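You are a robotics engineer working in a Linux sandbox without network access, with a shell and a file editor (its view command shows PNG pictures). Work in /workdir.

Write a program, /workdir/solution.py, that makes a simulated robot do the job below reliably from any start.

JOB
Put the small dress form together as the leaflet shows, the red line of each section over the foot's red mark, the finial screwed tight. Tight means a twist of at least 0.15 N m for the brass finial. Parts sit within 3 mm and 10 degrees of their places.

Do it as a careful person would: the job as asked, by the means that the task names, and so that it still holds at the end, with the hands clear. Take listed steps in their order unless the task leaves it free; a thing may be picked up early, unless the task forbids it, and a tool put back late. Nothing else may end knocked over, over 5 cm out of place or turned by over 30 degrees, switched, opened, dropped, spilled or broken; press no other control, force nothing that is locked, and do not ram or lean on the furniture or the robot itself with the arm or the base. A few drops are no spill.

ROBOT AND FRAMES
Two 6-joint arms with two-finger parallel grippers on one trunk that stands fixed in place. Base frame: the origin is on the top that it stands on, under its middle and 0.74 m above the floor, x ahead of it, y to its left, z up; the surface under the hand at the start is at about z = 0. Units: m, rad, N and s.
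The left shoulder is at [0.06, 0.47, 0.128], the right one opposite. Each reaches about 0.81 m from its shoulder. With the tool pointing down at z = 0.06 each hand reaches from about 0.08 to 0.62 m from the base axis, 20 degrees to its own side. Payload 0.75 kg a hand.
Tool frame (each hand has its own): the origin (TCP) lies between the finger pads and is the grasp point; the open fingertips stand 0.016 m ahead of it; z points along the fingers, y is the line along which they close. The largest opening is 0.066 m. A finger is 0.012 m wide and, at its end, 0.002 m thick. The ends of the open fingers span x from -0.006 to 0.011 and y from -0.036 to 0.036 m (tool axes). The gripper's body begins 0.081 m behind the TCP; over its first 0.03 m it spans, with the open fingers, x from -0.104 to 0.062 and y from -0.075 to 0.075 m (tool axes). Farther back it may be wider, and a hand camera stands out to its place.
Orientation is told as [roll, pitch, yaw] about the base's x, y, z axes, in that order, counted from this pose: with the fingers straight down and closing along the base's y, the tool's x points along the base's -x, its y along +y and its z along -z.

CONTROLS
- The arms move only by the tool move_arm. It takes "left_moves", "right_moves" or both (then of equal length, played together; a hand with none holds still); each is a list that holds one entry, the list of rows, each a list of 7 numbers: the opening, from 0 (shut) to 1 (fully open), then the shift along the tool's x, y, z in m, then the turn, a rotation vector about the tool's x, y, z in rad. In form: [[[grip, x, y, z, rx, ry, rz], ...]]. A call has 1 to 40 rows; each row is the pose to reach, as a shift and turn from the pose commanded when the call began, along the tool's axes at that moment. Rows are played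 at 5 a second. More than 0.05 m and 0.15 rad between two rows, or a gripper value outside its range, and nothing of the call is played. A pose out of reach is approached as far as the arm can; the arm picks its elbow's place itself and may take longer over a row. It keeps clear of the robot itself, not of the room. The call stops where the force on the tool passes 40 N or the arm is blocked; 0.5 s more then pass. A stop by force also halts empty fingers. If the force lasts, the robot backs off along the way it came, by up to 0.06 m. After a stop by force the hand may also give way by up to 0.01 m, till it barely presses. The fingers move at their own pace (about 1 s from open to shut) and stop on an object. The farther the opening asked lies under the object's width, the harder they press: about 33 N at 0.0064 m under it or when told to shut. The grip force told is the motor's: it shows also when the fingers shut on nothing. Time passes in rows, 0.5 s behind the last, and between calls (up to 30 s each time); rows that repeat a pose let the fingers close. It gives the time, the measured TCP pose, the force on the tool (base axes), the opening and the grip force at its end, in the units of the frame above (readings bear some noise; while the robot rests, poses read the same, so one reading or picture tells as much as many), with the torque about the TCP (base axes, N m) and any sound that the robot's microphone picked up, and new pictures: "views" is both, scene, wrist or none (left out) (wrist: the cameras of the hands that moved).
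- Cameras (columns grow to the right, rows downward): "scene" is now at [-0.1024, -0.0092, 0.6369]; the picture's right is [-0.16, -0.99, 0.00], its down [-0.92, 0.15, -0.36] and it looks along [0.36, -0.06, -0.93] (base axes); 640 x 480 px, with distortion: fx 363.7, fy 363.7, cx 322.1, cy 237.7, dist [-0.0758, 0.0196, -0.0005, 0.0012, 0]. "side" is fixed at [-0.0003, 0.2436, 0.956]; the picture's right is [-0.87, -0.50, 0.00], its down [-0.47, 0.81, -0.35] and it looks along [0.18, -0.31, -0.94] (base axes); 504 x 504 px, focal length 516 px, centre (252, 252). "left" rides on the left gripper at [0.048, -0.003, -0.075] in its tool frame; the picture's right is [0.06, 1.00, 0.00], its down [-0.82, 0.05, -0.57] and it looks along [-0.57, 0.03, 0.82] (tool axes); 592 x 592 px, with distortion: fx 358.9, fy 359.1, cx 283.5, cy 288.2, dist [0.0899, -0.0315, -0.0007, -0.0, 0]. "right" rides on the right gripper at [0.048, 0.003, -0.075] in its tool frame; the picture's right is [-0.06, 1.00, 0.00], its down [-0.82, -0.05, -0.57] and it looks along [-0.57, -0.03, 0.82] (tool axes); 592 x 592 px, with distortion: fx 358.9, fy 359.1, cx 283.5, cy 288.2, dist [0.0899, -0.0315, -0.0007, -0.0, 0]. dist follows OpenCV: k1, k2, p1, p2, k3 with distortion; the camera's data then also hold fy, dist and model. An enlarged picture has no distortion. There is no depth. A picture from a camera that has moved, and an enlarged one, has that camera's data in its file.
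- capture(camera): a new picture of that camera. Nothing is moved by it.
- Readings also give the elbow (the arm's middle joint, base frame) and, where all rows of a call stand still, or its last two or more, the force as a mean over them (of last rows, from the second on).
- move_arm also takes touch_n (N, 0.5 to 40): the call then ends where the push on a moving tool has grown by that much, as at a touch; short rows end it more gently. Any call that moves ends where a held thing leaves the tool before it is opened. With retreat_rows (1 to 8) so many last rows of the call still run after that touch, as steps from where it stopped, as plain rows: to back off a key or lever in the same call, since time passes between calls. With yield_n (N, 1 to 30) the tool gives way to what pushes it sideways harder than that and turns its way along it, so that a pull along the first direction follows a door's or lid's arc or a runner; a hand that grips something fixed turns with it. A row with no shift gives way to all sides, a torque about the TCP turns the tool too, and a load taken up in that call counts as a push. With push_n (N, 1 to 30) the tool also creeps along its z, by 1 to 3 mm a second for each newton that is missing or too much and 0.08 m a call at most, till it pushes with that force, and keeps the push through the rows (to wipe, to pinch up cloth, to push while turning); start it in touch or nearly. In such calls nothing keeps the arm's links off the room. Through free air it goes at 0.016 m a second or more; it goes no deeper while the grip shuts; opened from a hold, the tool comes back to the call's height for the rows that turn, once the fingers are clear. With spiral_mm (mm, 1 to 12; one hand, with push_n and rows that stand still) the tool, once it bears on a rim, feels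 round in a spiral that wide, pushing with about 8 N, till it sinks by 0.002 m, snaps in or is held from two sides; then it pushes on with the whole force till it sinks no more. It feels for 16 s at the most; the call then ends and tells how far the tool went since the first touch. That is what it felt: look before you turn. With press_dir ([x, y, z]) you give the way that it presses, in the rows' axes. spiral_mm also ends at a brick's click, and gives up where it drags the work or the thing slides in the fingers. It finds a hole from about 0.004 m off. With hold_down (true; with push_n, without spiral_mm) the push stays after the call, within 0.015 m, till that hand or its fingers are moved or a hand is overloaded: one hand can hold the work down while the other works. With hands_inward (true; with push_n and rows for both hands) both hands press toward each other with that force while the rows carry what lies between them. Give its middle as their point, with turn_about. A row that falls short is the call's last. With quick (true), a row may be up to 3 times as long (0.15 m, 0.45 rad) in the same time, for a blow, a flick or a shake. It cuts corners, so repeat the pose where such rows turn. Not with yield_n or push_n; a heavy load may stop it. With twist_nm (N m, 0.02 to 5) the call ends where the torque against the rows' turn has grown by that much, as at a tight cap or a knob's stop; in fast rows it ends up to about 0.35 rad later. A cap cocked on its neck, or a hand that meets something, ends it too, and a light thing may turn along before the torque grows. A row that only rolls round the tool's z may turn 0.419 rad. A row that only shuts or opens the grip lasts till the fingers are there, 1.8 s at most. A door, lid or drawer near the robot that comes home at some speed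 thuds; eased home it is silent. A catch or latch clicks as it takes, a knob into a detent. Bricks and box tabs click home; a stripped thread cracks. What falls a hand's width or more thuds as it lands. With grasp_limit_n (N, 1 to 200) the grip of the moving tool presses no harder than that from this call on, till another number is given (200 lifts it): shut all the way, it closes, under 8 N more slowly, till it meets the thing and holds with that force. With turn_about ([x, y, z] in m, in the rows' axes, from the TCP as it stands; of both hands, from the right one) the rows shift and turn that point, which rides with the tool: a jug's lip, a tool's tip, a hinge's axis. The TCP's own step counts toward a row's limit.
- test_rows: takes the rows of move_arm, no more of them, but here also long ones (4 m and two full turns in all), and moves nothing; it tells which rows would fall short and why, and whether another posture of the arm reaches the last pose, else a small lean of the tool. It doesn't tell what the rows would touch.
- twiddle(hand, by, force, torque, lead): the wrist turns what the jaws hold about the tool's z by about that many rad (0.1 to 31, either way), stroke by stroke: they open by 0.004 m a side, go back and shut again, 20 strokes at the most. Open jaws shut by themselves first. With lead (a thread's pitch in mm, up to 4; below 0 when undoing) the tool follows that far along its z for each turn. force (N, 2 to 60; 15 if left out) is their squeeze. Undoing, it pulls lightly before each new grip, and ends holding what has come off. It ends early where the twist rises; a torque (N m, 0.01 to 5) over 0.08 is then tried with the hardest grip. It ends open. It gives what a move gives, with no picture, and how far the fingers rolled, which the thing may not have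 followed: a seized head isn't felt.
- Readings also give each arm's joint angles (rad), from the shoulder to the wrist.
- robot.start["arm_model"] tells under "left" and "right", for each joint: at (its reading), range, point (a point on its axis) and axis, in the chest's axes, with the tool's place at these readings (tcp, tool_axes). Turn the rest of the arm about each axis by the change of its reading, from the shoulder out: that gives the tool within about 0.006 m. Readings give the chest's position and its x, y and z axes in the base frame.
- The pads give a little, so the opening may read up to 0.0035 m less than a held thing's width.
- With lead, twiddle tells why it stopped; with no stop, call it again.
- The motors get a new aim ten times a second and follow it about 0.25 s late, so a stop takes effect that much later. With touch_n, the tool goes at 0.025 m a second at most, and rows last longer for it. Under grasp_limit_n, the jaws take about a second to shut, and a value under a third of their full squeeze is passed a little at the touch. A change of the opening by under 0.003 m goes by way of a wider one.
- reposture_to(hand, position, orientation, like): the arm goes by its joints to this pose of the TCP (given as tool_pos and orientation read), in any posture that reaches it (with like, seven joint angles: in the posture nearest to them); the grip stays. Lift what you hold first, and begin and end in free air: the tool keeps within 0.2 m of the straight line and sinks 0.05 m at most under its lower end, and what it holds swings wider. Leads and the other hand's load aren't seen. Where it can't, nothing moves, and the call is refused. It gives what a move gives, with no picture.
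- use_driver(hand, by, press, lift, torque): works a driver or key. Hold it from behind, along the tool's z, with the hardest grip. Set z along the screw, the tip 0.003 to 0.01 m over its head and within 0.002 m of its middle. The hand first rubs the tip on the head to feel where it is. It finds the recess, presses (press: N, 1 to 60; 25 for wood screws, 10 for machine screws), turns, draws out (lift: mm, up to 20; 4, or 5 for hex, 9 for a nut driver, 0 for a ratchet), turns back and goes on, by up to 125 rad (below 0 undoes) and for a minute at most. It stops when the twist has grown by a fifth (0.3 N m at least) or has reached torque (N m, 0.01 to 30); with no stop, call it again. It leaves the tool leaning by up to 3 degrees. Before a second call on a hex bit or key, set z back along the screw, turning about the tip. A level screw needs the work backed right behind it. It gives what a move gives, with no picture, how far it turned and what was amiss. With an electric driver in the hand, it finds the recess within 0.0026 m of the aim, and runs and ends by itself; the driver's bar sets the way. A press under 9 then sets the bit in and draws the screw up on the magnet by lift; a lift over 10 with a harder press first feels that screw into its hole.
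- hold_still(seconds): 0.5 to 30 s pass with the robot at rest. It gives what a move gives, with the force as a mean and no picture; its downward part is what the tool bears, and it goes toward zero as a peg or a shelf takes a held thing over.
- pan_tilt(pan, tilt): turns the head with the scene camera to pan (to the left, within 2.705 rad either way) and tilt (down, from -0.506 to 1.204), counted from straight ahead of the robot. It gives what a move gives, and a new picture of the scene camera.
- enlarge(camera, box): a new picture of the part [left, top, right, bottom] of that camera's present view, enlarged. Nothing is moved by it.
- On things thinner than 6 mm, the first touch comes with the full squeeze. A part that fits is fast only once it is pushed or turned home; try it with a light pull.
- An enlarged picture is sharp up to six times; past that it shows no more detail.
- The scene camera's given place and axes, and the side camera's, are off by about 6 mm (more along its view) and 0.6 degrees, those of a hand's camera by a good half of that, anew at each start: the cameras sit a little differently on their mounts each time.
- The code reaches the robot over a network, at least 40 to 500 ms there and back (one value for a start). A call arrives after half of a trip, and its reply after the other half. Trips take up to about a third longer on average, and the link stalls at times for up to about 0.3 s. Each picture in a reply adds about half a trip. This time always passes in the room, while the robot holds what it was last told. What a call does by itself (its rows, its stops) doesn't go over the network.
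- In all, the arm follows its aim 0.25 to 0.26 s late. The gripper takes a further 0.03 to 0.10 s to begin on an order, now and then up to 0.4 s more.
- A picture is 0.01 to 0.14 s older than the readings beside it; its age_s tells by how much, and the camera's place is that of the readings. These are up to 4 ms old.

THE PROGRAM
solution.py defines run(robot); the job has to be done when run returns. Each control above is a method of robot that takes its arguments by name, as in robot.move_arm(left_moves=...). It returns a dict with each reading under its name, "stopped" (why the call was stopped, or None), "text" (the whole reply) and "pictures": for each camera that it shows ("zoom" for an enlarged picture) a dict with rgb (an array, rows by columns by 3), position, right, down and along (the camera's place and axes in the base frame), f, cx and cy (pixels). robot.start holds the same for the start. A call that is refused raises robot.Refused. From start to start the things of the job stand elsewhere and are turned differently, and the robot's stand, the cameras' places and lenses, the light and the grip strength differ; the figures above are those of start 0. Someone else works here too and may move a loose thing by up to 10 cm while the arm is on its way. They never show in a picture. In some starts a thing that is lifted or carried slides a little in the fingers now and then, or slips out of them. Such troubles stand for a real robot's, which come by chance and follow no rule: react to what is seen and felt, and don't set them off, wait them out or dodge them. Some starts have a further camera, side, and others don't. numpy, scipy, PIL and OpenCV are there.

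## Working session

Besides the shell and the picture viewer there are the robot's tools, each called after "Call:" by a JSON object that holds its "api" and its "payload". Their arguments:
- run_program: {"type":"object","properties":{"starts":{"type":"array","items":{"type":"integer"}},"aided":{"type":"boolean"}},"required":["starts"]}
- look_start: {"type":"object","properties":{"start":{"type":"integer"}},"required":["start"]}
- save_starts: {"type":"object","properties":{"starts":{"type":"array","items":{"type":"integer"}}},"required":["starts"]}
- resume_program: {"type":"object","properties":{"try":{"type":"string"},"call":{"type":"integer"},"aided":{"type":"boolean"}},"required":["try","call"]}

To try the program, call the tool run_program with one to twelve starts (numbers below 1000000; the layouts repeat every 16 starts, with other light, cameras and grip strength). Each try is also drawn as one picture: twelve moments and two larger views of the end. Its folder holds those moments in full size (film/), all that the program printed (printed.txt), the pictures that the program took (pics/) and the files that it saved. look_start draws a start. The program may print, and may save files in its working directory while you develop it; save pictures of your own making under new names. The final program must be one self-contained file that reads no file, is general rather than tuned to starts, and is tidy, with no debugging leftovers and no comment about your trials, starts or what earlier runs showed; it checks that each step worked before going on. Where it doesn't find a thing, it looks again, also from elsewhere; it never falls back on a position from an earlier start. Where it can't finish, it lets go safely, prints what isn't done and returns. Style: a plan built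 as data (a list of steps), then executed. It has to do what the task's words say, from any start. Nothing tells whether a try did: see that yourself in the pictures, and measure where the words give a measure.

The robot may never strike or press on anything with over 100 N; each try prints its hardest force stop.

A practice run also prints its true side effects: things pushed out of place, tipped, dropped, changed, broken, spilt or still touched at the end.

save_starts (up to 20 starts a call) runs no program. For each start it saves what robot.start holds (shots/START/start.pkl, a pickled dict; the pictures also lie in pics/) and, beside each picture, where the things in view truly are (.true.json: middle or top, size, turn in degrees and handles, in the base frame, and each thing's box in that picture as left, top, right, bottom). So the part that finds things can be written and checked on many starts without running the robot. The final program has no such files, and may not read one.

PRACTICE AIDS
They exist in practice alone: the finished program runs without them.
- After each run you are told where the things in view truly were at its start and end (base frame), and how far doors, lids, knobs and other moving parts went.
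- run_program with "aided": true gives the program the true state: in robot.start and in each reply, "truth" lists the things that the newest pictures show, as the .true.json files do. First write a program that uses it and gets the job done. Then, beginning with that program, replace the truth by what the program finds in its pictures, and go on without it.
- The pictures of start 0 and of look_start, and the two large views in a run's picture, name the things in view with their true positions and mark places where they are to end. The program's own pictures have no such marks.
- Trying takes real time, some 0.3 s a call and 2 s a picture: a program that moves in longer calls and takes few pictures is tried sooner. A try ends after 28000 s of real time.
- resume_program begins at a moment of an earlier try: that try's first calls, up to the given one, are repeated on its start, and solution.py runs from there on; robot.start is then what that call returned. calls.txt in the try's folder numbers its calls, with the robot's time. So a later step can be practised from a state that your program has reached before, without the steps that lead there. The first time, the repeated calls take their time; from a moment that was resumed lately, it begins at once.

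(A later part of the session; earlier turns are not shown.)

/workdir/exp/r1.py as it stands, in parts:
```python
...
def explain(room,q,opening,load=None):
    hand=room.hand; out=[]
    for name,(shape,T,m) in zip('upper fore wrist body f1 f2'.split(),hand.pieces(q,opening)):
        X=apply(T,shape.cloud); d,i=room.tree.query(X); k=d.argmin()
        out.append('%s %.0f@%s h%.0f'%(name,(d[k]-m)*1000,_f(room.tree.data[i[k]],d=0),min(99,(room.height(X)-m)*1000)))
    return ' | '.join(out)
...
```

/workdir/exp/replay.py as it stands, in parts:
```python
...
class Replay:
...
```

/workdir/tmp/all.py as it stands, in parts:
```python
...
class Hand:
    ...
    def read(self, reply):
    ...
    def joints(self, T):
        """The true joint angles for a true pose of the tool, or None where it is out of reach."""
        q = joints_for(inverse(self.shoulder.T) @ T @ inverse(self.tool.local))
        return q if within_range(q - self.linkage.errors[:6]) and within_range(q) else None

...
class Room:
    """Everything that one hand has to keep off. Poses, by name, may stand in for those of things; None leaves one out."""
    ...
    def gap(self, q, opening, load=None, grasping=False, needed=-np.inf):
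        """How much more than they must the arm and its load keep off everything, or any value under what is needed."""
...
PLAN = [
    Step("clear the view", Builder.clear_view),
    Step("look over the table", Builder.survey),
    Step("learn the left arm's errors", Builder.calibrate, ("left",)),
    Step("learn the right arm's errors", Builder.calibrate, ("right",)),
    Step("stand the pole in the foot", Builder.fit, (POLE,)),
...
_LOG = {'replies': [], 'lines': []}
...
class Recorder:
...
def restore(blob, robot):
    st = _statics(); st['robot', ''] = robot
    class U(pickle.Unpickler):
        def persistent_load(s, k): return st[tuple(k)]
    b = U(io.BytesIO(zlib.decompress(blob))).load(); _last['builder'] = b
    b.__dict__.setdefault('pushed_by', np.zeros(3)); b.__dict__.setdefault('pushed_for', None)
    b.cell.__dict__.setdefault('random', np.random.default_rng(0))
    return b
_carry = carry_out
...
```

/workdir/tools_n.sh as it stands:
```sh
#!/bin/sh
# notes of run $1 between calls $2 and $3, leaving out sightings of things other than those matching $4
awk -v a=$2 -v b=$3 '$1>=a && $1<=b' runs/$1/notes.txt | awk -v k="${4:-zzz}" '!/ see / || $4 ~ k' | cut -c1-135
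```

Call:
{"api": "run_program", "payload": {"starts": [48,50,52,54,55,57,58,61,43,46,47,56], "aided": true}}

```text
start 48: the program ran to its end; ended at 1012 s after 399 calls; force stops 0; side effects: none; picture: runs/018_start48/film.png
truly, at the start (base frame, m): iron foot middle [0.134, -0.02, 0.02], turned -90.0 degrees; square pole middle [0.156, -0.29, 0.028], turned 90.0 degrees; wooden column middle [0.215, -0.165, 0.026], turned -78.0 degrees; hip section middle [-0.014, 0.185, 0.025], turned 97.0 degrees; waist section middle [0.3, -0.067, 0.021], turned -41.0 degrees; bust section middle [0.201, 0.109, 0.041], turned 83.0 degrees; neck piece middle [0.103, 0.079, 0.01], turned 48.0 degrees; neck plate middle [0.352, 0.184, 0.005], turned 153.0 degrees; brass finial middle [0.078, -0.117, 0.015], turned -121.0 degrees; dress form leaflet middle [0.535, -0.107, 0.133], turned -85.0 degrees; yellow t-shirt middle [0.372, -0.494, 0.009], its own corners (two of the hem, then the upper outer ends) [[0.438, -0.373, 0.002], [0.431, -0.375, 0.016], [0.509, -0.475, 0.009], [0.518, -0.485, 0.01]], the middle of its top edge [0.276, -0.397, 0.023], 32% lying open; pole board middle [0.158, -0.23, 0.011], turned -90.0 degrees; section board middle [0.158, 0.22, 0.004], turned -90.0 degrees
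truly, at the end (base frame, m): iron foot middle [0.131, -0.036, 0.02], turned -94.0 degrees; square pole middle [0.131, -0.036, 0.146], turned -93.0 degrees; wooden column middle [0.131, -0.036, 0.062], turned -95.0 degrees; hip section middle [0.132, -0.036, 0.105], turned -95.0 degrees; waist section middle [0.13, -0.036, 0.151], turned -93.0 degrees; bust section middle [0.127, -0.035, 0.207], turned -95.0 degrees; neck piece middle [0.131, -0.036, 0.252], turned 85.0 degrees; neck plate middle [0.131, -0.036, 0.267], turned 175.0 degrees; brass finial middle [0.131, -0.036, 0.286], turned -126.0 degrees; pink scarf middle [0.395, 0.458, 0.018], its own corners [[0.434, 0.433, 0.001], [0.495, 0.54, 0.001], [0.3, 0.551, 0.001], [0.266, 0.391, 0.001]], 37% lying open; yellow t-shirt middle [0.372, -0.494, 0.009], its own corners (two of the hem, then the upper outer ends) [[0.438, -0.373, 0.002], [0.431, -0.375, 0.016], [0.509, -0.475, 0.009], [0.518, -0.485, 0.01]], the middle of its top edge [0.276, -0.397, 0.023], 32% lying open; pole board middle [0.158, -0.23, 0.011], turned -90.0 degrees; section board middle [0.157, 0.22, 0.004], turned -90.0 degrees
Trying to slide on the hip section: the left hand is held up.
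The dress form is put together.
calls 399 real 1794s cpu 216s troubles 1

start 50: the program ran to its end; ended at 249 s after 74 calls; force stops 0; side effects: none; picture: runs/018_start50/film.png
truly, at the start (base frame, m): iron foot middle [0.238, 0.032, 0.02], turned -28.0 degrees; square pole middle [0.178, -0.317, 0.028], turned 88.0 degrees; wooden column middle [0.207, -0.088, 0.018], turned -7.0 degrees; hip section middle [0.331, 0.232, 0.03], turned 49.0 degrees; waist section middle [-0.008, 0.312, 0.021], turned 91.0 degrees; bust section middle [0.004, 0.183, 0.036], turned 42.0 degrees; neck piece middle [0.288, -0.262, 0.018], turned 73.0 degrees; neck plate middle [0.183, 0.366, 0.005], turned 12.0 degrees; brass finial middle [0.089, -0.09, 0.015], turned 106.0 degrees; dress form leaflet middle [0.527, -0.133, 0.133], turned -99.0 degrees; pole board middle [0.182, -0.257, 0.011], turned -92.0 degrees; section board middle [0.172, 0.226, 0.004], turned -89.0 degrees; yellow t-shirt middle [0.372, -0.494, 0.009], its own corners (two of the hem, then the upper outer ends) [[0.438, -0.373, 0.002], [0.431, -0.374, 0.016], [0.509, -0.475, 0.009], [0.519, -0.485, 0.01]], the middle of its top edge [0.276, -0.397, 0.023], 32% lying open; pink scarf middle [0.395, 0.458, 0.018], its own corners [[0.434, 0.434, 0.001], [0.495, 0.54, 0.001], [0.3, 0.551, 0.001], [0.266, 0.391, 0.001]], 37% lying open
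truly, at the end (base frame, m): iron foot middle [0.238, 0.032, 0.02], turned -28.0 degrees; square pole middle [0.178, -0.317, 0.028], turned 88.0 degrees; wooden column middle [0.207, -0.088, 0.018], turned -7.0 degrees; hip section middle [0.331, 0.232, 0.03], turned 49.0 degrees; waist section middle [-0.008, 0.312, 0.021], turned 91.0 degrees; bust section middle [0.004, 0.183, 0.036], turned 42.0 degrees; neck piece middle [0.288, -0.262, 0.018], turned 73.0 degrees; neck plate middle [0.183, 0.366, 0.005], turned 12.0 degrees; brass finial middle [0.089, -0.09, 0.015], turned 106.0 degrees; pink scarf middle [0.395, 0.458, 0.018], its own corners [[0.434, 0.434, 0.001], [0.495, 0.54, 0.001], [0.3, 0.551, 0.001], [0.266, 0.391, 0.001]], 37% lying open; yellow t-shirt middle [0.372, -0.494, 0.009], its own corners (two of the hem, then the upper outer ends) [[0.438, -0.373, 0.002], [0.431, -0.374, 0.016], [0.509, -0.475, 0.009], [0.519, -0.485, 0.01]], the middle of its top edge [0.276, -0.397, 0.023], 32% lying open; pole board middle [0.182, -0.257, 0.011], turned -92.0 degrees; section board middle [0.172, 0.226, 0.004], turned -89.0 degrees; dress form leaflet middle [0.527, -0.133, 0.133], turned -99.0 degrees
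Trying to look over the table: the foot isn't found.
Trying to look over the table: the foot isn't found.
Trying to look over the table: the foot isn't found.
Trying to look over the table: the foot isn't found.
Trying to look over the table: the foot isn't found.
Trying to look over the table: the foot isn't found.
Trying to look over the table: the foot isn't found.
Not done: look over the table; learn the left arm's errors; learn the right arm's errors; stand the pole in the foot; slide on the column; slide on the hip section; slide on the waist section; slide on the bust section; slide on the neck piece; slide on the neck plate; screw the finial on.
calls 74 real 718s cpu 196s troubles 7

start 52: the program ran to its end; ended at 1305 s after 507 calls; force stops 0; side effects: none; picture: runs/018_start52/film.png
truly, at the start (base frame, m): iron foot middle [0.166, -0.035, 0.02], turned 97.0 degrees; square pole middle [0.134, -0.283, 0.028], turned 82.0 degrees; wooden column middle [0.177, -0.193, 0.026], turned -134.0 degrees; hip section middle [0.226, 0.153, 0.033], turned 172.0 degrees; waist section middle [0.078, 0.308, 0.029], turned 23.0 degrees; bust section middle [0.263, 0.263, 0.044], turned 116.0 degrees; neck piece middle [0.316, 0.064, 0.01], turned -3.0 degrees; neck plate middle [-0.019, 0.313, 0.005], turned 168.0 degrees; brass finial middle [0.119, -0.14, 0.023], turned -7.0 degrees; section board middle [0.162, 0.228, 0.004], turned -94.0 degrees; dress form leaflet middle [0.546, -0.133, 0.133], turned -108.0 degrees; pole board middle [0.144, -0.224, 0.011], turned -98.0 degrees; pink scarf middle [0.395, 0.458, 0.018], its own corners [[0.434, 0.433, 0.001], [0.495, 0.54, 0.001], [0.3, 0.551, 0.001], [0.266, 0.391, 0.001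]], 37% lying open; yellow t-shirt middle [0.372, -0.494, 0.009], its own corners (two of the hem, then the upper outer ends) [[0.438, -0.373, 0.002], [0.431, -0.375, 0.016], [0.509, -0.475, 0.009], [0.518, -0.485, 0.01]], the middle of its top edge [0.276, -0.397, 0.023], 32% lying open
truly, at the end (base frame, m): iron foot middle [0.148, -0.055, 0.02], turned 90.0 degrees; square pole middle [0.148, -0.055, 0.146], turned 178.0 degrees; wooden column middle [0.149, -0.055, 0.062], turned 177.0 degrees; hip section middle [0.147, -0.054, 0.105], turned 87.0 degrees; waist section middle [0.149, -0.055, 0.151], turned 87.0 degrees; bust section middle [0.152, -0.055, 0.207], turned 87.0 degrees; neck piece middle [0.148, -0.055, 0.252], turned 87.0 degrees; neck plate middle [0.148, -0.055, 0.267], turned -2.0 degrees; brass finial middle [0.148, -0.055, 0.286], turned 6.0 degrees; pink scarf middle [0.395, 0.458, 0.018], its own corners [[0.434, 0.433, 0.001], [0.495, 0.54, 0.001], [0.3, 0.551, 0.001], [0.266, 0.391, 0.001]], 37% lying open; pole board middle [0.144, -0.224, 0.011], turned -98.0 degrees; section board middle [0.162, 0.228, 0.004], turned -94.0 degrees
Trying to slide on the hip section: the right hand is held up.
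Trying to slide on the hip section: the right hand is held up.
Trying to screw the finial on: the right hand was stopped in row 33 (right hand): the held thing left the tool; the commanded pose is now the measured one.
Trying to screw the finial on: the finial leans otherwise than it seemed.
Trying to screw the finial on: the finial leans otherwise than it seemed.
Trying to screw the finial on: the right hand has no free way.
Trying to screw the finial on: the right hand has no free way.
Trying to screw the finial on: the right hand has no free way.
Trying to screw the finial on: the right hand has no free way.
Not done: screw the finial on.
calls 507 real 2124s cpu 343s troubles 21

start 54: the program ran to its end; ended at 1301 s after 455 calls; force stops 0; side effects: none; picture: runs/018_start54/film.png
truly, at the start (base frame, m): iron foot middle [0.155, 0.013, 0.02], turned 168.0 degrees; square pole middle [0.184, -0.249, 0.028], turned 99.0 degrees; wooden column middle [0.113, -0.146, 0.026], turned -9.0 degrees; hip section middle [0.215, 0.297, 0.033], turned 150.0 degrees; waist section middle [0.076, 0.143, 0.021], turned -147.0 degrees; bust section middle [0.024, 0.23, 0.044], turned -1.0 degrees; neck piece middle [0.323, 0.097, 0.01], turned 77.0 degrees; neck plate middle [0.341, 0.163, 0.005], turned 38.0 degrees; brass finial middle [0.231, -0.104, 0.023], turned -180.0 degrees; pole board middle [0.176, -0.189, 0.011], turned -81.0 degrees; dress form leaflet middle [0.533, -0.074, 0.133], turned -76.0 degrees; section board middle [0.158, 0.27, 0.004], turned -90.0 degrees; yellow t-shirt middle [0.372, -0.444, 0.009], its own corners (two of the hem, then the upper outer ends) [[0.438, -0.323, 0.002], [0.431, -0.324, 0.016],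 [0.509, -0.425, 0.009], [0.518, -0.435, 0.01]], the middle of its top edge [0.276, -0.347, 0.023], 32% lying open; pink scarf middle [0.395, 0.508, 0.018], its own corners [[0.434, 0.484, 0.001], [0.495, 0.59, 0.001], [0.3, 0.601, 0.001], [0.265, 0.441, 0.001]], 37% lying open
truly, at the end (base frame, m): iron foot middle [0.179, 0.048, 0.02], turned 172.0 degrees; square pole middle [0.18, 0.048, 0.146], turned -96.0 degrees; wooden column middle [0.179, 0.047, 0.062], turned 83.0 degrees; hip section middle [0.18, 0.046, 0.105], turned 173.0 degrees; waist section middle [0.179, 0.049, 0.151], turned 174.0 degrees; bust section middle [0.18, 0.052, 0.207], turned 172.0 degrees; neck piece middle [0.179, 0.048, 0.252], turned 83.0 degrees; neck plate middle [0.18, 0.048, 0.267], turned 83.0 degrees; brass finial middle [0.18, 0.048, 0.286], turned -146.0 degrees; yellow t-shirt middle [0.372, -0.444, 0.009], its own corners (two of the hem, then the upper outer ends) [[0.438, -0.323, 0.002], [0.431, -0.324, 0.016], [0.509, -0.425, 0.009], [0.518, -0.435, 0.01]], the middle of its top edge [0.276, -0.347, 0.023], 32% lying open; section board middle [0.158, 0.27, 0.004], turned -90.0 degrees; pole board middle [0.176, -0.189, 0.011], turned -81.0 degrees; dress form leaflet middle [0.533, -0.074, 0.133], turned -76.0 degrees
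Trying to screw the finial on: the left hand has no free way.
Trying to screw the finial on: the left hand has no free way.
Trying to screw the finial on: the left hand has no free way.
Trying to screw the finial on: the left hand has no free way.
Trying to screw the finial on: the left hand has no free way.
Trying to screw the finial on: the left hand has no free way.
Trying to screw the finial on: the left hand has no free way.
Not done: screw the finial on.
calls 455 real 2423s cpu 508s troubles 28

start 55: the program ran to its end; ended at 1248 s after 452 calls; force stops 0; side effects: none; picture: runs/018_start55/film.png
truly, at the start (base frame, m): iron foot middle [0.19, 0.004, 0.02], turned -91.0 degrees; square pole middle [0.176, -0.299, 0.028], turned 94.0 degrees; wooden column middle [0.206, -0.098, 0.018], turned -160.0 degrees; hip section middle [0.088, 0.298, 0.033], turned 70.0 degrees; waist section middle [0.079, 0.141, 0.029], turned 113.0 degrees; bust section middle [0.301, 0.058, 0.036], turned -81.0 degrees; neck piece middle [0.165, 0.096, 0.01], turned 173.0 degrees; neck plate middle [-0.006, 0.195, 0.005], turned -71.0 degrees; brass finial middle [0.291, -0.029, 0.015], turned -83.0 degrees; dress form leaflet middle [0.487, -0.108, 0.133], turned -89.0 degrees; pole board middle [0.173, -0.239, 0.011], turned -86.0 degrees; section board middle [0.158, 0.22, 0.004], turned -90.0 degrees; pink scarf middle [0.395, 0.458, 0.018], its own corners [[0.434, 0.434, 0.001], [0.495, 0.54, 0.001], [0.3, 0.551, 0.001], [0.266, 0.391, 0.001]], 37% lying open; yellow t-shirt middle [0.372, -0.494, 0.009], its own corners (two of the hem, then the upper outer ends) [[0.438, -0.373, 0.002], [0.431, -0.374, 0.016], [0.509, -0.475, 0.009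], [0.519, -0.485, 0.01]], the middle of its top edge [0.276, -0.397, 0.023], 32% lying open
truly, at the end (base frame, m): iron foot middle [0.171, 0.039, 0.02], turned -87.0 degrees; square pole middle [0.171, 0.038, 0.146], turned -176.0 degrees; wooden column middle [0.17, 0.038, 0.062], turned -87.0 degrees; hip section middle [0.171, 0.038, 0.105], turned -87.0 degrees; waist section middle [0.17, 0.038, 0.151], turned -87.0 degrees; bust section middle [0.166, 0.038, 0.207], turned -87.0 degrees; neck piece middle [0.17, 0.038, 0.252], turned 93.0 degrees; neck plate middle [0.17, 0.038, 0.267], turned 92.0 degrees; brass finial middle [0.171, 0.038, 0.286], turned -26.0 degrees; pink scarf middle [0.395, 0.458, 0.018], its own corners [[0.434, 0.434, 0.001], [0.495, 0.54, 0.001], [0.3, 0.551, 0.001], [0.266, 0.391, 0.001]], 37% lying open; yellow t-shirt middle [0.372, -0.495, 0.009], its own corners (two of the hem, then the upper outer ends) [[0.437, -0.373, 0.002], [0.429, -0.375, 0.017], [0.509, -0.475, 0.009], [0.519, -0.485, 0.01]], the middle of its top edge [0.276, -0.398, 0.023], 31% lying open; pole board middle [0.173, -0.239, 0.011], turned -86.0 degrees; section board middle [0.158, 0.22, 0.004], turned -90.0 degrees; dress form leaflet middle [0.488, -0.108, 0.133], turned -89.0 degrees
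Trying to screw the finial on: the left hand was stopped in row 25 (left hand): the held thing left the tool; the commanded pose is now the measured one.
Trying to screw the finial on: there is no room to take the finial.
Trying to screw the finial on: the finial leans otherwise than it seemed.
Trying to screw the finial on: the finial leans otherwise than it seemed.
The dress form is put together.
calls 452 real 1972s cpu 235s troubles 4

start 57: the program ran to its end; ended at 1339 s after 472 calls; force stops 0; side effects: none; picture: runs/018_start57/film.png
truly, at the start (base frame, m): iron foot middle [0.193, 0.003, 0.02], turned -92.0 degrees; square pole middle [0.155, -0.239, 0.028], turned 88.0 degrees; wooden column middle [0.179, 0.112, 0.018], turned 7.0 degrees; hip section middle [0.05, 0.303, 0.033], turned 68.0 degrees; waist section middle [0.091, 0.188, 0.027], turned -74.0 degrees; bust section middle [0.225, 0.287, 0.044], turned -91.0 degrees; neck piece middle [0.189, -0.304, 0.01], turned 143.0 degrees; neck plate middle [0.331, 0.219, 0.005], turned -179.0 degrees; brass finial middle [0.155, -0.062, 0.013], turned 100.0 degrees; dress form leaflet middle [0.521, -0.053, 0.133], turned -80.0 degrees; pole board middle [0.159, -0.179, 0.011], turned -92.0 degrees; section board middle [0.152, 0.289, 0.004], turned -94.0 degrees; yellow t-shirt middle [0.372, -0.444, 0.009], its own corners (two of the hem, then the upper outer ends) [[0.438, -0.323, 0.002], [0.431, -0.325, 0.016], [0.509, -0.425, 0.009], [0.518, -0.435, 0.01]], the middle of its top edge [0.276, -0.347, 0.023], 32% lying open; pink scarf middle [0.395, 0.508, 0.018], its own corners [[0.434, 0.483, 0.001], [0.495, 0.59, 0.001], [0.3, 0.601, 0.001], [0.266,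 0.441, 0.001]], 37% lying open
truly, at the end (base frame, m): iron foot middle [0.172, 0.041, 0.02], turned -89.0 degrees; square pole middle [0.172, 0.041, 0.146], turned 86.0 degrees; wooden column middle [0.172, 0.04, 0.062], turned 86.0 degrees; hip section middle [0.171, 0.04, 0.105], turned 86.0 degrees; waist section middle [0.171, 0.041, 0.151], turned -95.0 degrees; bust section middle [0.168, 0.041, 0.207], turned -94.0 degrees; neck piece middle [0.172, 0.041, 0.252], turned -97.0 degrees; neck plate middle [0.172, 0.04, 0.267], turned -95.0 degrees; brass finial middle [0.172, 0.041, 0.286], turned 140.0 degrees; pink scarf middle [0.395, 0.508, 0.018], its own corners [[0.434, 0.483, 0.001], [0.495, 0.59, 0.001], [0.3, 0.601, 0.001], [0.266, 0.441, 0.001]], 37% lying open; yellow t-shirt middle [0.372, -0.444, 0.009], its own corners (two of the hem, then the upper outer ends) [[0.438, -0.323, 0.002], [0.431, -0.325, 0.016], [0.509, -0.425, 0.009], [0.518, -0.435, 0.01]], the middle of its top edge [0.276, -0.347, 0.023], 32% lying open; section board middle [0.152, 0.289, 0.004], turned -94.0 degrees; pole board middle [0.159, -0.179, 0.011], turned -92.0 degrees
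Trying to screw the finial on: there is no room to take the finial.
Trying to screw the finial on: there is no room to take the finial.
Trying to screw the finial on: the left hand was stopped in row 10 (left hand): the held thing left the tool; the commanded pose is now the measured one.
The dress form is put together.
calls 472 real 2279s cpu 359s troubles 3

start 58: the program ran to its end; ended at 1390 s after 535 calls; force stops 0; side effects: none; picture: runs/018_start58/film.png
truly, at the start (base frame, m): iron foot middle [0.26, -0.044, 0.02], turned -142.0 degrees; square pole middle [0.117, -0.286, 0.028], turned 90.0 degrees; wooden column middle [0.118, 0.063, 0.018], turned -149.0 degrees; hip section middle [0.167, 0.177, 0.033], turned -14.0 degrees; waist section middle [0.008, 0.185, 0.027], turned 31.0 degrees; bust section middle [0.157, 0.299, 0.044], turned -11.0 degrees; neck piece middle [0.164, -0.349, 0.01], turned -28.0 degrees; neck plate middle [0.249, 0.092, 0.005], turned 38.0 degrees; brass finial middle [0.069, -0.237, 0.023], turned -68.0 degrees; dress form leaflet middle [0.55, -0.129, 0.133], turned -81.0 degrees; section board middle [0.158, 0.22, 0.004], turned -90.0 degrees; yellow t-shirt middle [0.372, -0.494, 0.009], its own corners (two of the hem, then the upper outer ends) [[0.438, -0.373, 0.002], [0.431, -0.374, 0.016], [0.509, -0.475, 0.009], [0.519, -0.485, 0.01]], the middle of its top edge [0.276, -0.397, 0.023], 32% lying open; pole board middle [0.119, -0.226, 0.011], turned -90.0 degrees
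truly, at the end (base frame, m): iron foot middle [0.243, -0.078, 0.02], turned -146.0 degrees; square pole middle [0.243, -0.078, 0.146], turned -143.0 degrees; wooden column middle [0.243, -0.078, 0.062], turned -143.0 degrees; hip section middle [0.244, -0.078, 0.105], turned -144.0 degrees; waist section middle [0.243, -0.077, 0.151], turned -142.0 degrees; bust section middle [0.241, -0.074, 0.207], turned -144.0 degrees; neck piece middle [0.243, -0.078, 0.252], turned -144.0 degrees; neck plate middle [0.243, -0.078, 0.267], turned 36.0 degrees; brass finial middle [0.243, -0.078, 0.286], turned -104.0 degrees; pink scarf middle [0.395, 0.458, 0.018], its own corners [[0.434, 0.434, 0.001], [0.495, 0.54, 0.001], [0.3, 0.551, 0.001], [0.266, 0.391, 0.001]], 37% lying open; yellow t-shirt middle [0.372, -0.494, 0.009], its own corners (two of the hem, then the upper outer ends) [[0.438, -0.373, 0.002], [0.431, -0.374, 0.016], [0.509, -0.475, 0.009], [0.519, -0.485, 0.01]], the middle of its top edge [0.276, -0.397, 0.023], 32% lying open; section board middle [0.158, 0.22, 0.004], turned -90.0 degrees; pole board middle [0.119, -0.226, 0.011], turned -90.0 degrees; dress form leaflet middle [0.55, -0.129, 0.133], turned -81.0 degrees
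Trying to slide on the bust section: the right hand is held up.
Trying to slide on the bust section: the right hand is held up.
Trying to slide on the bust section: the right hand is held up.
Trying to slide on the bust section: the right hand is held up.
The dress form is put together.
calls 535 real 2137s cpu 263s troubles 4

start 61: the program ran to its end; ended at 1220 s after 421 calls; force stops 0; side effects: none; picture: runs/018_start61/film.png
truly, at the start (base frame, m): iron foot middle [0.142, -0.014, 0.02], turned 26.0 degrees; square pole middle [0.202, -0.316, 0.028], turned 100.0 degrees; wooden column middle [0.334, -0.108, 0.018], turned 44.0 degrees; hip section middle [0.192, 0.313, 0.033], turned 5.0 degrees; waist section middle [0.104, 0.119, 0.028], turned 89.0 degrees; bust section middle [0.3, 0.065, 0.036], turned -110.0 degrees; neck piece middle [0.126, -0.228, 0.018], turned -91.0 degrees; neck plate middle [0.048, 0.348, 0.005], turned 96.0 degrees; brass finial middle [0.226, 0.094, 0.015], turned 169.0 degrees; dress form leaflet middle [0.48, -0.084, 0.133], turned -93.0 degrees; pole board middle [0.193, -0.257, 0.011], turned -80.0 degrees; section board middle [0.158, 0.22, 0.004], turned -90.0 degrees; yellow t-shirt middle [0.372, -0.494, 0.009], its own corners (two of the hem, then the upper outer ends) [[0.438, -0.373, 0.002], [0.431, -0.375, 0.016], [0.509, -0.475, 0.009], [0.518, -0.485, 0.01]], the middle of its top edge [0.276, -0.397, 0.023], 32% lying open; pink scarf middle [0.395, 0.458, 0.018], its own corners [[0.434, 0.433, 0.001], [0.495, 0.54, 0.001], [0.3, 0.551, 0.001], [0.266, 0.391, 0.001]], 37% lying open
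truly, at the end (base frame, m): iron foot middle [0.116, -0.03, 0.02], turned 23.0 degrees; square pole middle [0.117, -0.03, 0.146], turned -157.0 degrees; wooden column middle [0.116, -0.03, 0.062], turned -157.0 degrees; hip section middle [0.117, -0.029, 0.105], turned 23.0 degrees; waist section middle [0.117, -0.031, 0.151], turned 25.0 degrees; bust section middle [0.119, -0.034, 0.208], turned 22.0 degrees; neck piece middle [0.117, -0.031, 0.253], turned -67.0 degrees; neck plate middle [0.117, -0.03, 0.268], turned -158.0 degrees; brass finial middle [0.275, 0.0, 0.015], turned 84.0 degrees; pink scarf middle [0.395, 0.458, 0.018], its own corners [[0.434, 0.433, 0.001], [0.495, 0.54, 0.001], [0.3, 0.551, 0.001], [0.266, 0.391, 0.001]], 37% lying open; yellow t-shirt middle [0.372, -0.494, 0.009], its own corners (two of the hem, then the upper outer ends) [[0.438, -0.373, 0.002], [0.431, -0.375, 0.016], [0.509, -0.475, 0.009], [0.518, -0.485, 0.01]], the middle of its top edge [0.276, -0.397, 0.023], 32% lying open; pole board middle [0.193, -0.257, 0.011], turned -80.0 degrees; section board middle [0.158, 0.22, 0.004], turned -90.0 degrees
Trying to slide on the hip section: there is no room to take the hip.
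Trying to slide on the neck piece: the neck can't be fitted as it is held.
Trying to slide on the neck piece: the neck can't be fitted as it is held.
Trying to slide on the neck plate: the plate leans otherwise than it seemed.
Trying to screw the finial on: the finial leans otherwise than it seemed.
Trying to screw the finial on: the finial leans otherwise than it seemed.
Trying to screw the finial on: there is no room to take the finial.
Trying to screw the finial on: the finial leans otherwise than it seemed.
Trying to screw the finial on: there is no room to take the finial.
Trying to screw the finial on: the finial leans otherwise than it seemed.
Trying to screw the finial on: the finial leans otherwise than it seemed.
Not done: screw the finial on.
calls 421 real 1857s cpu 228s troubles 11

start 43: the program ran to its end; ended at 979 s after 395 calls; force stops 0; side effects: none; picture: runs/018_start43/film.png
truly, at the start (base frame, m): iron foot middle [0.181, -0.022, 0.02], turned -117.0 degrees; square pole middle [0.156, -0.34, 0.028], turned 90.0 degrees; wooden column middle [0.016, -0.184, 0.022], turned 124.0 degrees; hip section middle [0.312, -0.036, 0.025], turned -82.0 degrees; waist section middle [0.026, 0.123, 0.029], turned -112.0 degrees; bust section middle [0.155, 0.152, 0.044], turned 160.0 degrees; neck piece middle [0.323, -0.208, 0.01], turned 143.0 degrees; neck plate middle [0.297, 0.227, 0.013], turned 158.0 degrees; brass finial middle [0.17, -0.137, 0.015], turned -9.0 degrees; pink scarf middle [0.395, 0.408, 0.018], its own corners [[0.434, 0.383, 0.001], [0.495, 0.49, 0.001], [0.3, 0.501, 0.001], [0.266, 0.341, 0.001]], 37% lying open; yellow t-shirt middle [0.372, -0.544, 0.009], its own corners (two of the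 hem, then the upper outer ends) [[0.438, -0.423, 0.002], [0.431, -0.425, 0.016], [0.509, -0.525, 0.009], [0.518, -0.535, 0.01]], the middle of its top edge [0.276, -0.447, 0.023], 32% lying open; dress form leaflet middle [0.49, -0.185, 0.133], turned -96.0 degrees; pole board middle [0.158, -0.28, 0.011], turned -90.0 degrees; section board middle [0.163, 0.186, 0.004], turned -92.0 degrees
truly, at the end (base frame, m): iron foot middle [0.158, -0.049, 0.02], turned -122.0 degrees; square pole middle [0.158, -0.049, 0.146], turned -122.0 degrees; wooden column middle [0.158, -0.049, 0.062], turned 57.0 degrees; hip section middle [0.159, -0.049, 0.105], turned -123.0 degrees; waist section middle [0.157, -0.049, 0.151], turned -123.0 degrees; bust section middle [0.155, -0.047, 0.207], turned -121.0 degrees; neck piece middle [0.158, -0.049, 0.252], turned -123.0 degrees; neck plate middle [0.158, -0.048, 0.267], turned -123.0 degrees; brass finial middle [0.158, -0.049, 0.286], turned 67.0 degrees; pink scarf middle [0.395, 0.408, 0.018], its own corners [[0.434, 0.383, 0.001], [0.495, 0.49, 0.001], [0.3, 0.501, 0.001], [0.266, 0.341, 0.001]], 37% lying open; yellow t-shirt middle [0.372, -0.544, 0.009], its own corners (two of the hem, then the upper outer ends) [[0.438, -0.423, 0.002], [0.431, -0.425, 0.016], [0.509, -0.525, 0.009], [0.518, -0.535, 0.01]], the middle of its top edge [0.276, -0.447, 0.023], 32% lying open; pole board middle [0.158, -0.28, 0.011], turned -90.0 degrees; dress form leaflet middle [0.49, -0.185, 0.133], turned -96.0 degrees; section board middle [0.164, 0.186, 0.004], turned -92.0 degrees
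Trying to screw the finial on: the finial leans otherwise than it seemed.
Trying to screw the finial on: the finial sits askew in the fingers.
Trying to screw the finial on: the finial leans otherwise than it seemed.
Trying to screw the finial on: the finial leans otherwise than it seemed.
The dress form is put together.
calls 395 real 1640s cpu 185s troubles 4

start 46: the program ran to its end; ended at 920 s after 393 calls; force stops 0; side effects: none; picture: runs/018_start46/film.png
truly, at the start (base frame, m): iron foot middle [0.238, -0.02, 0.02], turned -3.0 degrees; square pole middle [0.144, -0.302, 0.028], turned 88.0 degrees; wooden column middle [0.277, -0.127, 0.018], turned -62.0 degrees; hip section middle [0.3, 0.271, 0.033], turned -37.0 degrees; waist section middle [0.093, 0.14, 0.029], turned 130.0 degrees; bust section middle [0.16, 0.246, 0.044], turned -92.0 degrees; neck piece middle [0.332, -0.193, 0.01], turned -126.0 degrees; neck plate middle [0.021, 0.322, 0.009], turned 159.0 degrees; brass finial middle [0.141, -0.166, 0.023], turned -170.0 degrees; dress form leaflet middle [0.508, -0.086, 0.133], turned -94.0 degrees; yellow t-shirt middle [0.372, -0.494, 0.009], its own corners (two of the hem, then the upper outer ends) [[0.438, -0.373, 0.002], [0.431, -0.374, 0.016], [0.509, -0.475, 0.009], [0.519, -0.485, 0.01]], the middle of its top edge [0.276, -0.397, 0.023], 32% lying open; section board middle [0.163, 0.216, 0.004], turned -92.0 degrees; pole board middle [0.148, -0.242, 0.011], turned -92.0 degrees; pink scarf middle [0.395, 0.458, 0.018], its own corners [[0.434, 0.434, 0.001], [0.495, 0.54, 0.001], [0.3, 0.551, 0.001], [0.266, 0.391, 0.001]], 37% lying open
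truly, at the end (base frame, m): iron foot middle [0.221, -0.055, 0.02], turned -5.0 degrees; square pole middle [0.221, -0.055, 0.146], turned 84.0 degrees; wooden column middle [0.221, -0.054, 0.062], turned -97.0 degrees; hip section middle [0.221, -0.054, 0.105], turned -7.0 degrees; waist section middle [0.221, -0.055, 0.151], turned -8.0 degrees; bust section middle [0.221, -0.059, 0.207], turned -6.0 degrees; neck piece middle [0.221, -0.055, 0.252], turned -7.0 degrees; neck plate middle [0.221, -0.055, 0.267], turned -7.0 degrees; brass finial middle [0.221, -0.055, 0.286], turned 67.0 degrees; pink scarf middle [0.395, 0.458, 0.018], its own corners [[0.434, 0.434, 0.001], [0.495, 0.54, 0.001], [0.3, 0.551, 0.001], [0.266, 0.391, 0.001]], 37% lying open; yellow t-shirt middle [0.372, -0.494, 0.009], its own corners (two of the hem, then the upper outer ends) [[0.438, -0.373, 0.002], [0.431, -0.374, 0.016], [0.509, -0.475, 0.009], [0.519, -0.485, 0.01]], the middle of its top edge [0.276, -0.397, 0.023], 32% lying open; pole board middle [0.148, -0.242, 0.011], turned -92.0 degrees; section board middle [0.163, 0.216, 0.004], turned -92.0 degrees
Trying to slide on the column: the column isn't where it was.
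The dress form is put together.
calls 393 real 1630s cpu 172s troubles 1

start 47: the program ran to its end; ended at 1114 s after 388 calls; force stops 0; side effects: none; picture: runs/018_start47/film.png
truly, at the start (base frame, m): iron foot middle [0.232, 0.035, 0.02], turned -113.0 degrees; square pole middle [0.123, -0.308, 0.028], turned 89.0 degrees; wooden column middle [0.212, -0.128, 0.018], turned 56.0 degrees; hip section middle [0.251, 0.2, 0.032], turned 29.0 degrees; waist section middle [-0.006, 0.241, 0.029], turned 99.0 degrees; bust section middle [0.182, 0.298, 0.044], turned 22.0 degrees; neck piece middle [0.244, -0.076, 0.01], turned -173.0 degrees; neck plate middle [0.096, 0.287, 0.013], turned -21.0 degrees; brass finial middle [0.071, -0.087, 0.015], turned 179.0 degrees; dress form leaflet middle [0.492, -0.169, 0.133], turned -90.0 degrees; pole board middle [0.126, -0.248, 0.011], turned -91.0 degrees; section board middle [0.108, 0.22, 0.004], turned -90.0 degrees; yellow t-shirt middle [0.322, -0.494, 0.009], its own corners (two of the hem, then the upper outer ends) [[0.388, -0.373, 0.002], [0.381, -0.374, 0.016], [0.459, -0.475, 0.009], [0.469, -0.485, 0.01]], the middle of its top edge [0.226, -0.397, 0.023], 32% lying open; pink scarf middle [0.345, 0.458, 0.018], its own corners [[0.384, 0.433, 0.001], [0.445, 0.54, 0.001], [0.25, 0.551, 0.001], [0.216, 0.391, 0.001]], 37% lying open
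truly, at the end (base frame, m): iron foot middle [0.217, 0.067, 0.02], turned -106.0 degrees; square pole middle [0.216, 0.067, 0.146], turned -107.0 degrees; wooden column middle [0.217, 0.067, 0.062], turned -18.0 degrees; hip section middle [0.218, 0.067, 0.105], turned -108.0 degrees; waist section middle [0.215, 0.067, 0.151], turned -109.0 degrees; bust section middle [0.212, 0.068, 0.207], turned -108.0 degrees; neck piece middle [0.216, 0.067, 0.252], turned 72.0 degrees; neck plate middle [0.216, 0.067, 0.267], turned 162.0 degrees; brass finial middle [0.216, 0.067, 0.286], turned 25.0 degrees; yellow t-shirt middle [0.322, -0.494, 0.009], its own corners (two of the hem, then the upper outer ends) [[0.388, -0.373, 0.002], [0.381, -0.374, 0.016], [0.459, -0.475, 0.009], [0.469, -0.485, 0.01]], the middle of its top edge [0.226, -0.397, 0.023], 32% lying open; section board middle [0.108, 0.221, 0.004], turned -90.0 degrees; dress form leaflet middle [0.492, -0.169, 0.133], turned -90.0 degrees; pole board middle [0.126, -0.248, 0.011], turned -91.0 degrees
Trying to slide on the column: the column isn't where it was.
Trying to screw the finial on: the left hand has no free way.
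Trying to screw the finial on: the left hand has no free way.
Trying to screw the finial on: the left hand has no free way.
Trying to screw the finial on: the left hand has no free way.
Trying to screw the finial on: the left hand has no free way.
Trying to screw the finial on: the left hand has no free way.
Trying to screw the finial on: the left hand has no free way.
Not done: screw the finial on.
calls 388 real 2004s cpu 399s troubles 29

start 56: the program ran to its end; ended at 1263 s after 441 calls; force stops 0; side effects: none; picture: runs/018_start56/film.png
truly, at the start (base frame, m): iron foot middle [0.188, -0.06, 0.02], turned -90.0 degrees; square pole middle [0.124, -0.331, 0.028], turned 78.0 degrees; wooden column middle [0.277, -0.051, 0.018], turned 1.0 degrees; hip section middle [0.071, 0.33, 0.025], turned -18.0 degrees; waist section middle [0.027, 0.17, 0.029], turned 22.0 degrees; bust section middle [0.197, 0.211, 0.044], turned -173.0 degrees; neck piece middle [0.232, 0.034, 0.01], turned -175.0 degrees; neck plate middle [0.179, 0.081, 0.013], turned -169.0 degrees; brass finial middle [0.016, -0.109, 0.015], turned 9.0 degrees; yellow t-shirt middle [0.372, -0.544, 0.009], its own corners (two of the hem, then the upper outer ends) [[0.438, -0.423, 0.002], [0.431, -0.425, 0.016], [0.509, -0.525, 0.009], [0.518, -0.535, 0.01]], the middle of its top edge [0.276, -0.447, 0.023], 32% lying open; dress form leaflet middle [0.449, -0.095, 0.133], turned -93.0 degrees; section board middle [0.162, 0.171, 0.004], turned -87.0 degrees; pink scarf middle [0.395, 0.408, 0.018], its own corners [[0.434, 0.383, 0.001], [0.495, 0.49, 0.001], [0.3, 0.501, 0.001], [0.266, 0.341, 0.001]], 37% lying open; pole board middle [0.138, -0.273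, 0.011], turned -102.0 degrees
truly, at the end (base frame, m): iron foot middle [0.188, -0.06, 0.02], turned -91.0 degrees; square pole middle [0.188, -0.06, 0.146], turned 180.0 degrees; wooden column middle [0.188, -0.06, 0.062], turned -1.0 degrees; hip section middle [0.189, -0.06, 0.105], turned -92.0 degrees; waist section middle [0.187, -0.06, 0.151], turned -91.0 degrees; bust section middle [0.184, -0.06, 0.207], turned -91.0 degrees; neck piece middle [0.188, -0.06, 0.252], turned -92.0 degrees; neck plate middle [0.188, -0.06, 0.267], turned -92.0 degrees; brass finial middle [0.188, -0.06, 0.286], turned -63.0 degrees; pink scarf middle [0.395, 0.408, 0.018], its own corners [[0.434, 0.383, 0.001], [0.495, 0.49, 0.001], [0.3, 0.501, 0.001], [0.266, 0.341, 0.001]], 37% lying open; yellow t-shirt middle [0.372, -0.544, 0.009], its own corners (two of the hem, then the upper outer ends) [[0.438, -0.423, 0.002], [0.431, -0.425, 0.016], [0.509, -0.525, 0.009], [0.518, -0.535, 0.01]], the middle of its top edge [0.276, -0.447, 0.023], 32% lying open; pole board middle [0.138, -0.273, 0.011], turned -102.0 degrees; dress form leaflet middle [0.449, -0.095, 0.133], turned -93.0 degrees; section board middle [0.162, 0.171, 0.004], turned -87.0 degrees
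Trying to slide on the neck plate: the right hand is held up.
Trying to slide on the neck plate: the right hand is held up.
Trying to screw the finial on: the finial leans otherwise than it seemed.
The dress form is put together.
calls 441 real 2062s cpu 284s troubles 3
```

```bash
cd /workdir; grep -n "TROUBLE" runs/018_start47/notes.txt | head -4; n=$(grep "no free way" runs/018_start47/notes.txt | head -1 | awk '{print $1}'); ./tools_n.sh 018_start47 $((n-14)) $((n+3)) 'finial|foot' | head -70
```

```text
180: 72 TROUBLE the column isn't where it was
819:370 TROUBLE the left hand has no free way
821:370 TROUBLE the left hand has no free way
822:370 TROUBLE the left hand has no free way
356    see hand foot True 0.60 n78 d4.0 (0.1 0.7 0.1)(-0.0 -0.0 0.0)
356    see hand finial True 0.79 n62 d0.4 (0.3 0.2 -0.0)(-0.1 0.2 0.0)
357   roll False q5 2.37 (217.4 69.5 294.3)
358   twist 0.212 q5 2.37 (217.5 69.5 294.3)
359    see hand foot True 0.48 n77 d4.0 (-0.3 -0.8 0.2)(-0.0 -0.0 0.0)
359    see hand finial True 0.77 n60 d0.4 (0.1 -0.1 -0.0)(-0.0 0.2 -0.0)
360   roll False q5 2.50 (217.4 69.6 294.2)
361   twist 0.257 q5 2.50 (217.4 69.6 294.2)
362    see hand foot True 0.55 n77 d4.0 (0.6 0.8 0.1)(0.0 -0.0 -0.0)
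362    see hand finial True 0.73 n59 d0.4 (0.1 -0.0 -0.0)(-0.0 0.1 -0.0)
362 TURN_BACK left finial 1530s
362 GRIP_ANEW left finial  1530s
363   grip left 40.0 -> 40.7
364   roll False q5 2.50 (216.9 69.5 293.8)
365    see hand foot True 0.88 n77 d1.1 (-1.4 -1.3 0.0)(-0.0 0.0 0.0)
365    see hand finial True 0.84 n102 d1.0 (-0.0 -0.1 -0.2)(0.1 0.1 -0.0)
365   height finial (0.5 -0.1 0.1)(0.1 0.3 -0.1)
366   grip left 0.0 -> 25.8
366   red lines (-4.3 -4.7 -5.6)
367   roll False q5 2.42 (217.3 69.4 293.5)
367 LET_GO left 1542s
368   grip left 40.0 -> 39.8
369   move left 1 to (217 69 331) err (-0.4 -0.5 -2.2)(0.3 0.1 -0.0) F (2 -5 4)
369 CHECK_SEAT left finial 1547s
370    see hand finial True 0.85 n75 d6.6 (-0.1 -0.1 0.2)(0.3 -0.4 0.1)
370 TROUBLE the left hand has no free way
370 RECOVER 1560s
370 TROUBLE the left hand has no free way
370 TROUBLE the left hand has no free way
370 TROUBLE the left hand has no free way
370 SCREW_ON finial 1607s
370 CHECK_TABLE 1607s
372    see scene foot True 0.75 n123 d3.1 (-0.8 -0.8 0.0)(0.0 -0.0 2.1)
372   height finial (0.4 -0.1 0.2)(0.3 -0.1 -0.0)
372 APPROACH  finial 1631s
373   grip left 44.6 -> 44.6
373 TROUBLE the left hand has no free way
373 RECOVER 1642s
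373 TROUBLE the left hand has no free way
373 TROUBLE the left hand has no free way
373 TROUBLE the left hand has no free way
373 SCREW_ON finial 1682s
373 CHECK_TABLE 1682s
```

```bash
cd /workdir && n=$(grep "no free way" runs/018_start54/notes.txt | head -1 | awk '{print $1}'); ./tools_n.sh 018_start54 $((n-6)) $((n+1)) 'finial' | head -30; cat exp/r1.py
```

```text
431   move left 1 to (178 48 290) err (-0.1 -0.2 -3.3)(0.4 0.1 -0.1) F (1 1 -2)
432   move left 1 to (178 47 292) err (0.1 -0.7 -1.5)(-0.0 -0.0 0.2) F (0 -3 2)
433   grip left 0.0 -> 25.8
433   red lines (-8.5 -7.8 -6.6)
434   roll False q5 -2.38 (177.9 47.6 291.8)
434 LET_GO left 1942s
435   grip left 40.0 -> 39.9
436   move left 1 to (178 47 328) err (0.4 -1.2 -4.0)(0.5 0.2 -0.0) F (2 -5 4)
436 CHECK_SEAT left finial 1947s
437    see hand finial True 0.80 n78 d6.6 (-0.2 -0.6 0.5)(-0.6 -0.6 -0.1)
437 TROUBLE the left hand has no free way
437 RECOVER 1960s
437 TROUBLE the left hand has no free way
437 TROUBLE the left hand has no free way
437 TROUBLE the left hand has no free way
437 SCREW_ON finial 1994s
437 CHECK_TABLE 1994s
exec(open('exp/replay.py').read())
import time
def snap(run,step):
    L=pickle.load(open('runs/%s/log.pkl'%run,'rb')); return restore(L['snaps'][step][1],None)
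def explain(room,q,opening,load=None):
    hand=room.hand; out=[]
    for name,(shape,T,m) in zip('upper fore wrist body f1 f2'.split(),hand.pieces(q,opening)):
        X=apply(T,shape.cloud); d,i=room.tree.query(X); k=d.argmin()
        out.append('%s %.0f@%s h%.0f'%(name,(d[k]-m)*1000,_f(room.tree.data[i[k]],d=0),min(99,(room.height(X)-m)*1000)))
    return ' | '.join(out)
if __name__=='__main__':
  for run,step in (('016_start44',10),('016_start44',8),('016_start35',8),('016_start33',12),('016_start40',8),('016_start42',6)):
    b=snap(run,step); joint=PLAN[step].arguments[0]; thing=b.things[joint.part]
    hold,spot=Chooser(b.cell,thing).choose(b.goals(joint),joint.rise,joint.part=='finial',3.5)
    hand=hold.hand
    gap,T=Room(b.cell,hand,**{thing.name:None}).standoff(thing.T@hold.grasp,hold.opening)
    room=Room(b.cell,hand); goal=hand.joints(T)
    print(run,joint.part,_f(thing.middle,d=0),hand.side,'tool',_f(T[:3,3],d=0),_f(T[:3,2],1,2),'gap %.1f'%(gap*1000),'goal',goal.round(2),'start',hand.q.round(2))
    print('   ',explain(room,goal,hold.opening))
    margin=16*MM+min(b.belief.doubt(hand.tool,b.cell.foot,np.zeros(3)),20*MM)
    t=time.time()
    try: r=room.route(goal,hold.opening,None,margin); print('    ok',len(r),'%.1fs'%(time.time()-t),margin)
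    except Trouble as e: print('    FAIL %.1fs'%(time.time()-t),margin)
    pass
```

```bash
cd /workdir && export LC_ALL=C OMP_NUM_THREADS=1 && cat > exp/r4.py <<'E'
exec(open('exp/r1.py').read().split("if __name__")[0])
def resume(run,step,stop):
    """the present code from the snapshot of a step, on the logged replies up to call stop"""
    d='runs/'+run; R=Replay(d,stop); n,blob=R.log['snaps'][step]
    for nm,kk,r in R.log['replies'][:n]:
        for c in r.get('pictures',{}): R.files.remove(next(f for f in R.files if f.endswith(c+'.png')))
    R.n=n; _LOG['replies'][:]=[None]*n; _LOG['lines'].clear(); b=restore(blob,Recorder(R))
    try:
        for s in PLAN[step:]: _carry(b,s)
    except Stop: pass
    return b
if __name__=='__main__':
    b=resume('018_start47',11,369); print('\n'.join(_LOG['lines'][-3:]))
    h=b.hands[0]; room=Room(b.cell,h); print(h.q.round(2),room.gap(h.q,h.width),explain(room,h.q,h.width))
    goal=h.joints(h.rest); print(goal.round(2))
    for q in np.linspace(h.q,goal,12): print('%.1f'%(room.gap(q,h.width)*1000),explain(room,q,h.width))
E
time python exp/r4.py
```

```text
368   grip left 40.0 -> 39.8
369   move left 1 to (217 69 331) err (-0.4 -0.5 -2.2)(0.3 0.1 -0.0) F (2 -5 4)
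369 CHECK_SEAT left finial 30s
[-1.22  0.4   0.65  0.01  2.09  2.44] -1.0 upper 35@(58 416 153) h99 | fore 163@(217 74 302) h99 | wrist 148@(217 70 303) h99 | body 103@(217 70 303) h99 | f1 19@(219 75 300) h99 | f2 20@(213 65 299) h99
[-0.02 -0.31  1.72  0.    1.72 -0.02]
-1000.0 upper 35@(58 416 153) h99 | fore 163@(217 74 302) h99 | wrist 148@(217 70 303) h99 | body 103@(217 70 303) h99 | f1 19@(219 75 300) h99 | f2 20@(213 65 299) h99
-1000.0 upper 38@(90 432 153) h99 | fore 173@(217 74 302) h99 | wrist 151@(217 70 303) h99 | body 105@(217 70 303) h99 | f1 52@(225 80 292) h99 | f2 27@(227 71 296) h99
-1000.0 upper 41@(91 436 153) h99 | fore 189@(217 74 302) h99 | wrist 162@(218 73 302) h99 | body 119@(220 70 302) h99 | f1 90@(225 80 292) h99 | f2 68@(229 76 292) h99
38.0 upper 44@(94 442 153) h99 | fore 209@(218 73 302) h99 | wrist 182@(218 73 302) h99 | body 129@(217 70 303) h99 | f1 127@(225 80 292) h99 | f2 114@(227 78 292) h99
38.0 upper 47@(107 464 153) h99 | fore 226@(98 439 153) h99 | wrist 207@(221 75 299) h99 | body 143@(218 73 302) h99 | f1 157@(235 110 231) h99 | f2 158@(237 107 232) h99
38.0 upper 49@(107 473 153) h99 | fore 230@(98 439 153) h99 | wrist 233@(224 79 294) h99 | body 162@(218 73 302) h99 | f1 186@(235 110 231) h99 | f2 196@(238 108 230) h99
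38.0 upper 51@(103 480 153) h99 | fore 233@(106 454 153) h99 | wrist 261@(224 79 294) h99 | body 190@(225 79 294) h99 | f1 214@(235 110 231) h99 | f2 235@(237 110 230) h99
38.0 upper 50@(49 509 153) h99 | fore 237@(107 480 153) h99 | wrist 287@(221 81 294) h99 | body 229@(225 79 294) h99 | f1 240@(234 111 230) h99 | f2 262@(352 380 40) h99
38.0 upper 48@(41 509 153) h99 | fore 240@(91 508 153) h99 | wrist 312@(222 82 292) h99 | body 257@(222 82 292) h99 | f1 250@(336 372 40) h99 | f2 251@(368 396 40) h99
38.0 upper 46@(34 509 153) h99 | fore 242@(69 516 153) h99 | wrist 336@(220 83 292) h99 | body 278@(233 110 232) h99 | f1 242@(344 388 40) h99 | f2 242@(376 420 40) h99
38.0 upper 43@(26 505 153) h99 | fore 242@(45 517 153) h99 | wrist 330@(114 471 153) h99 | body 267@(114 471 153) h99 | f1 231@(344 420 40) h99 | f2 231@(352 460 40) h99
38.0 upper 40@(13 476 153) h99 | fore 241@(17 475 153) h99 | wrist 310@(114 471 153) h99 | body 249@(114 471 153) h99 | f1 220@(336 452 40) h99 | f2 220@(336 492 40) h99
real	0m32.458s
user	0m31.266s
sys	0m0.360s
```

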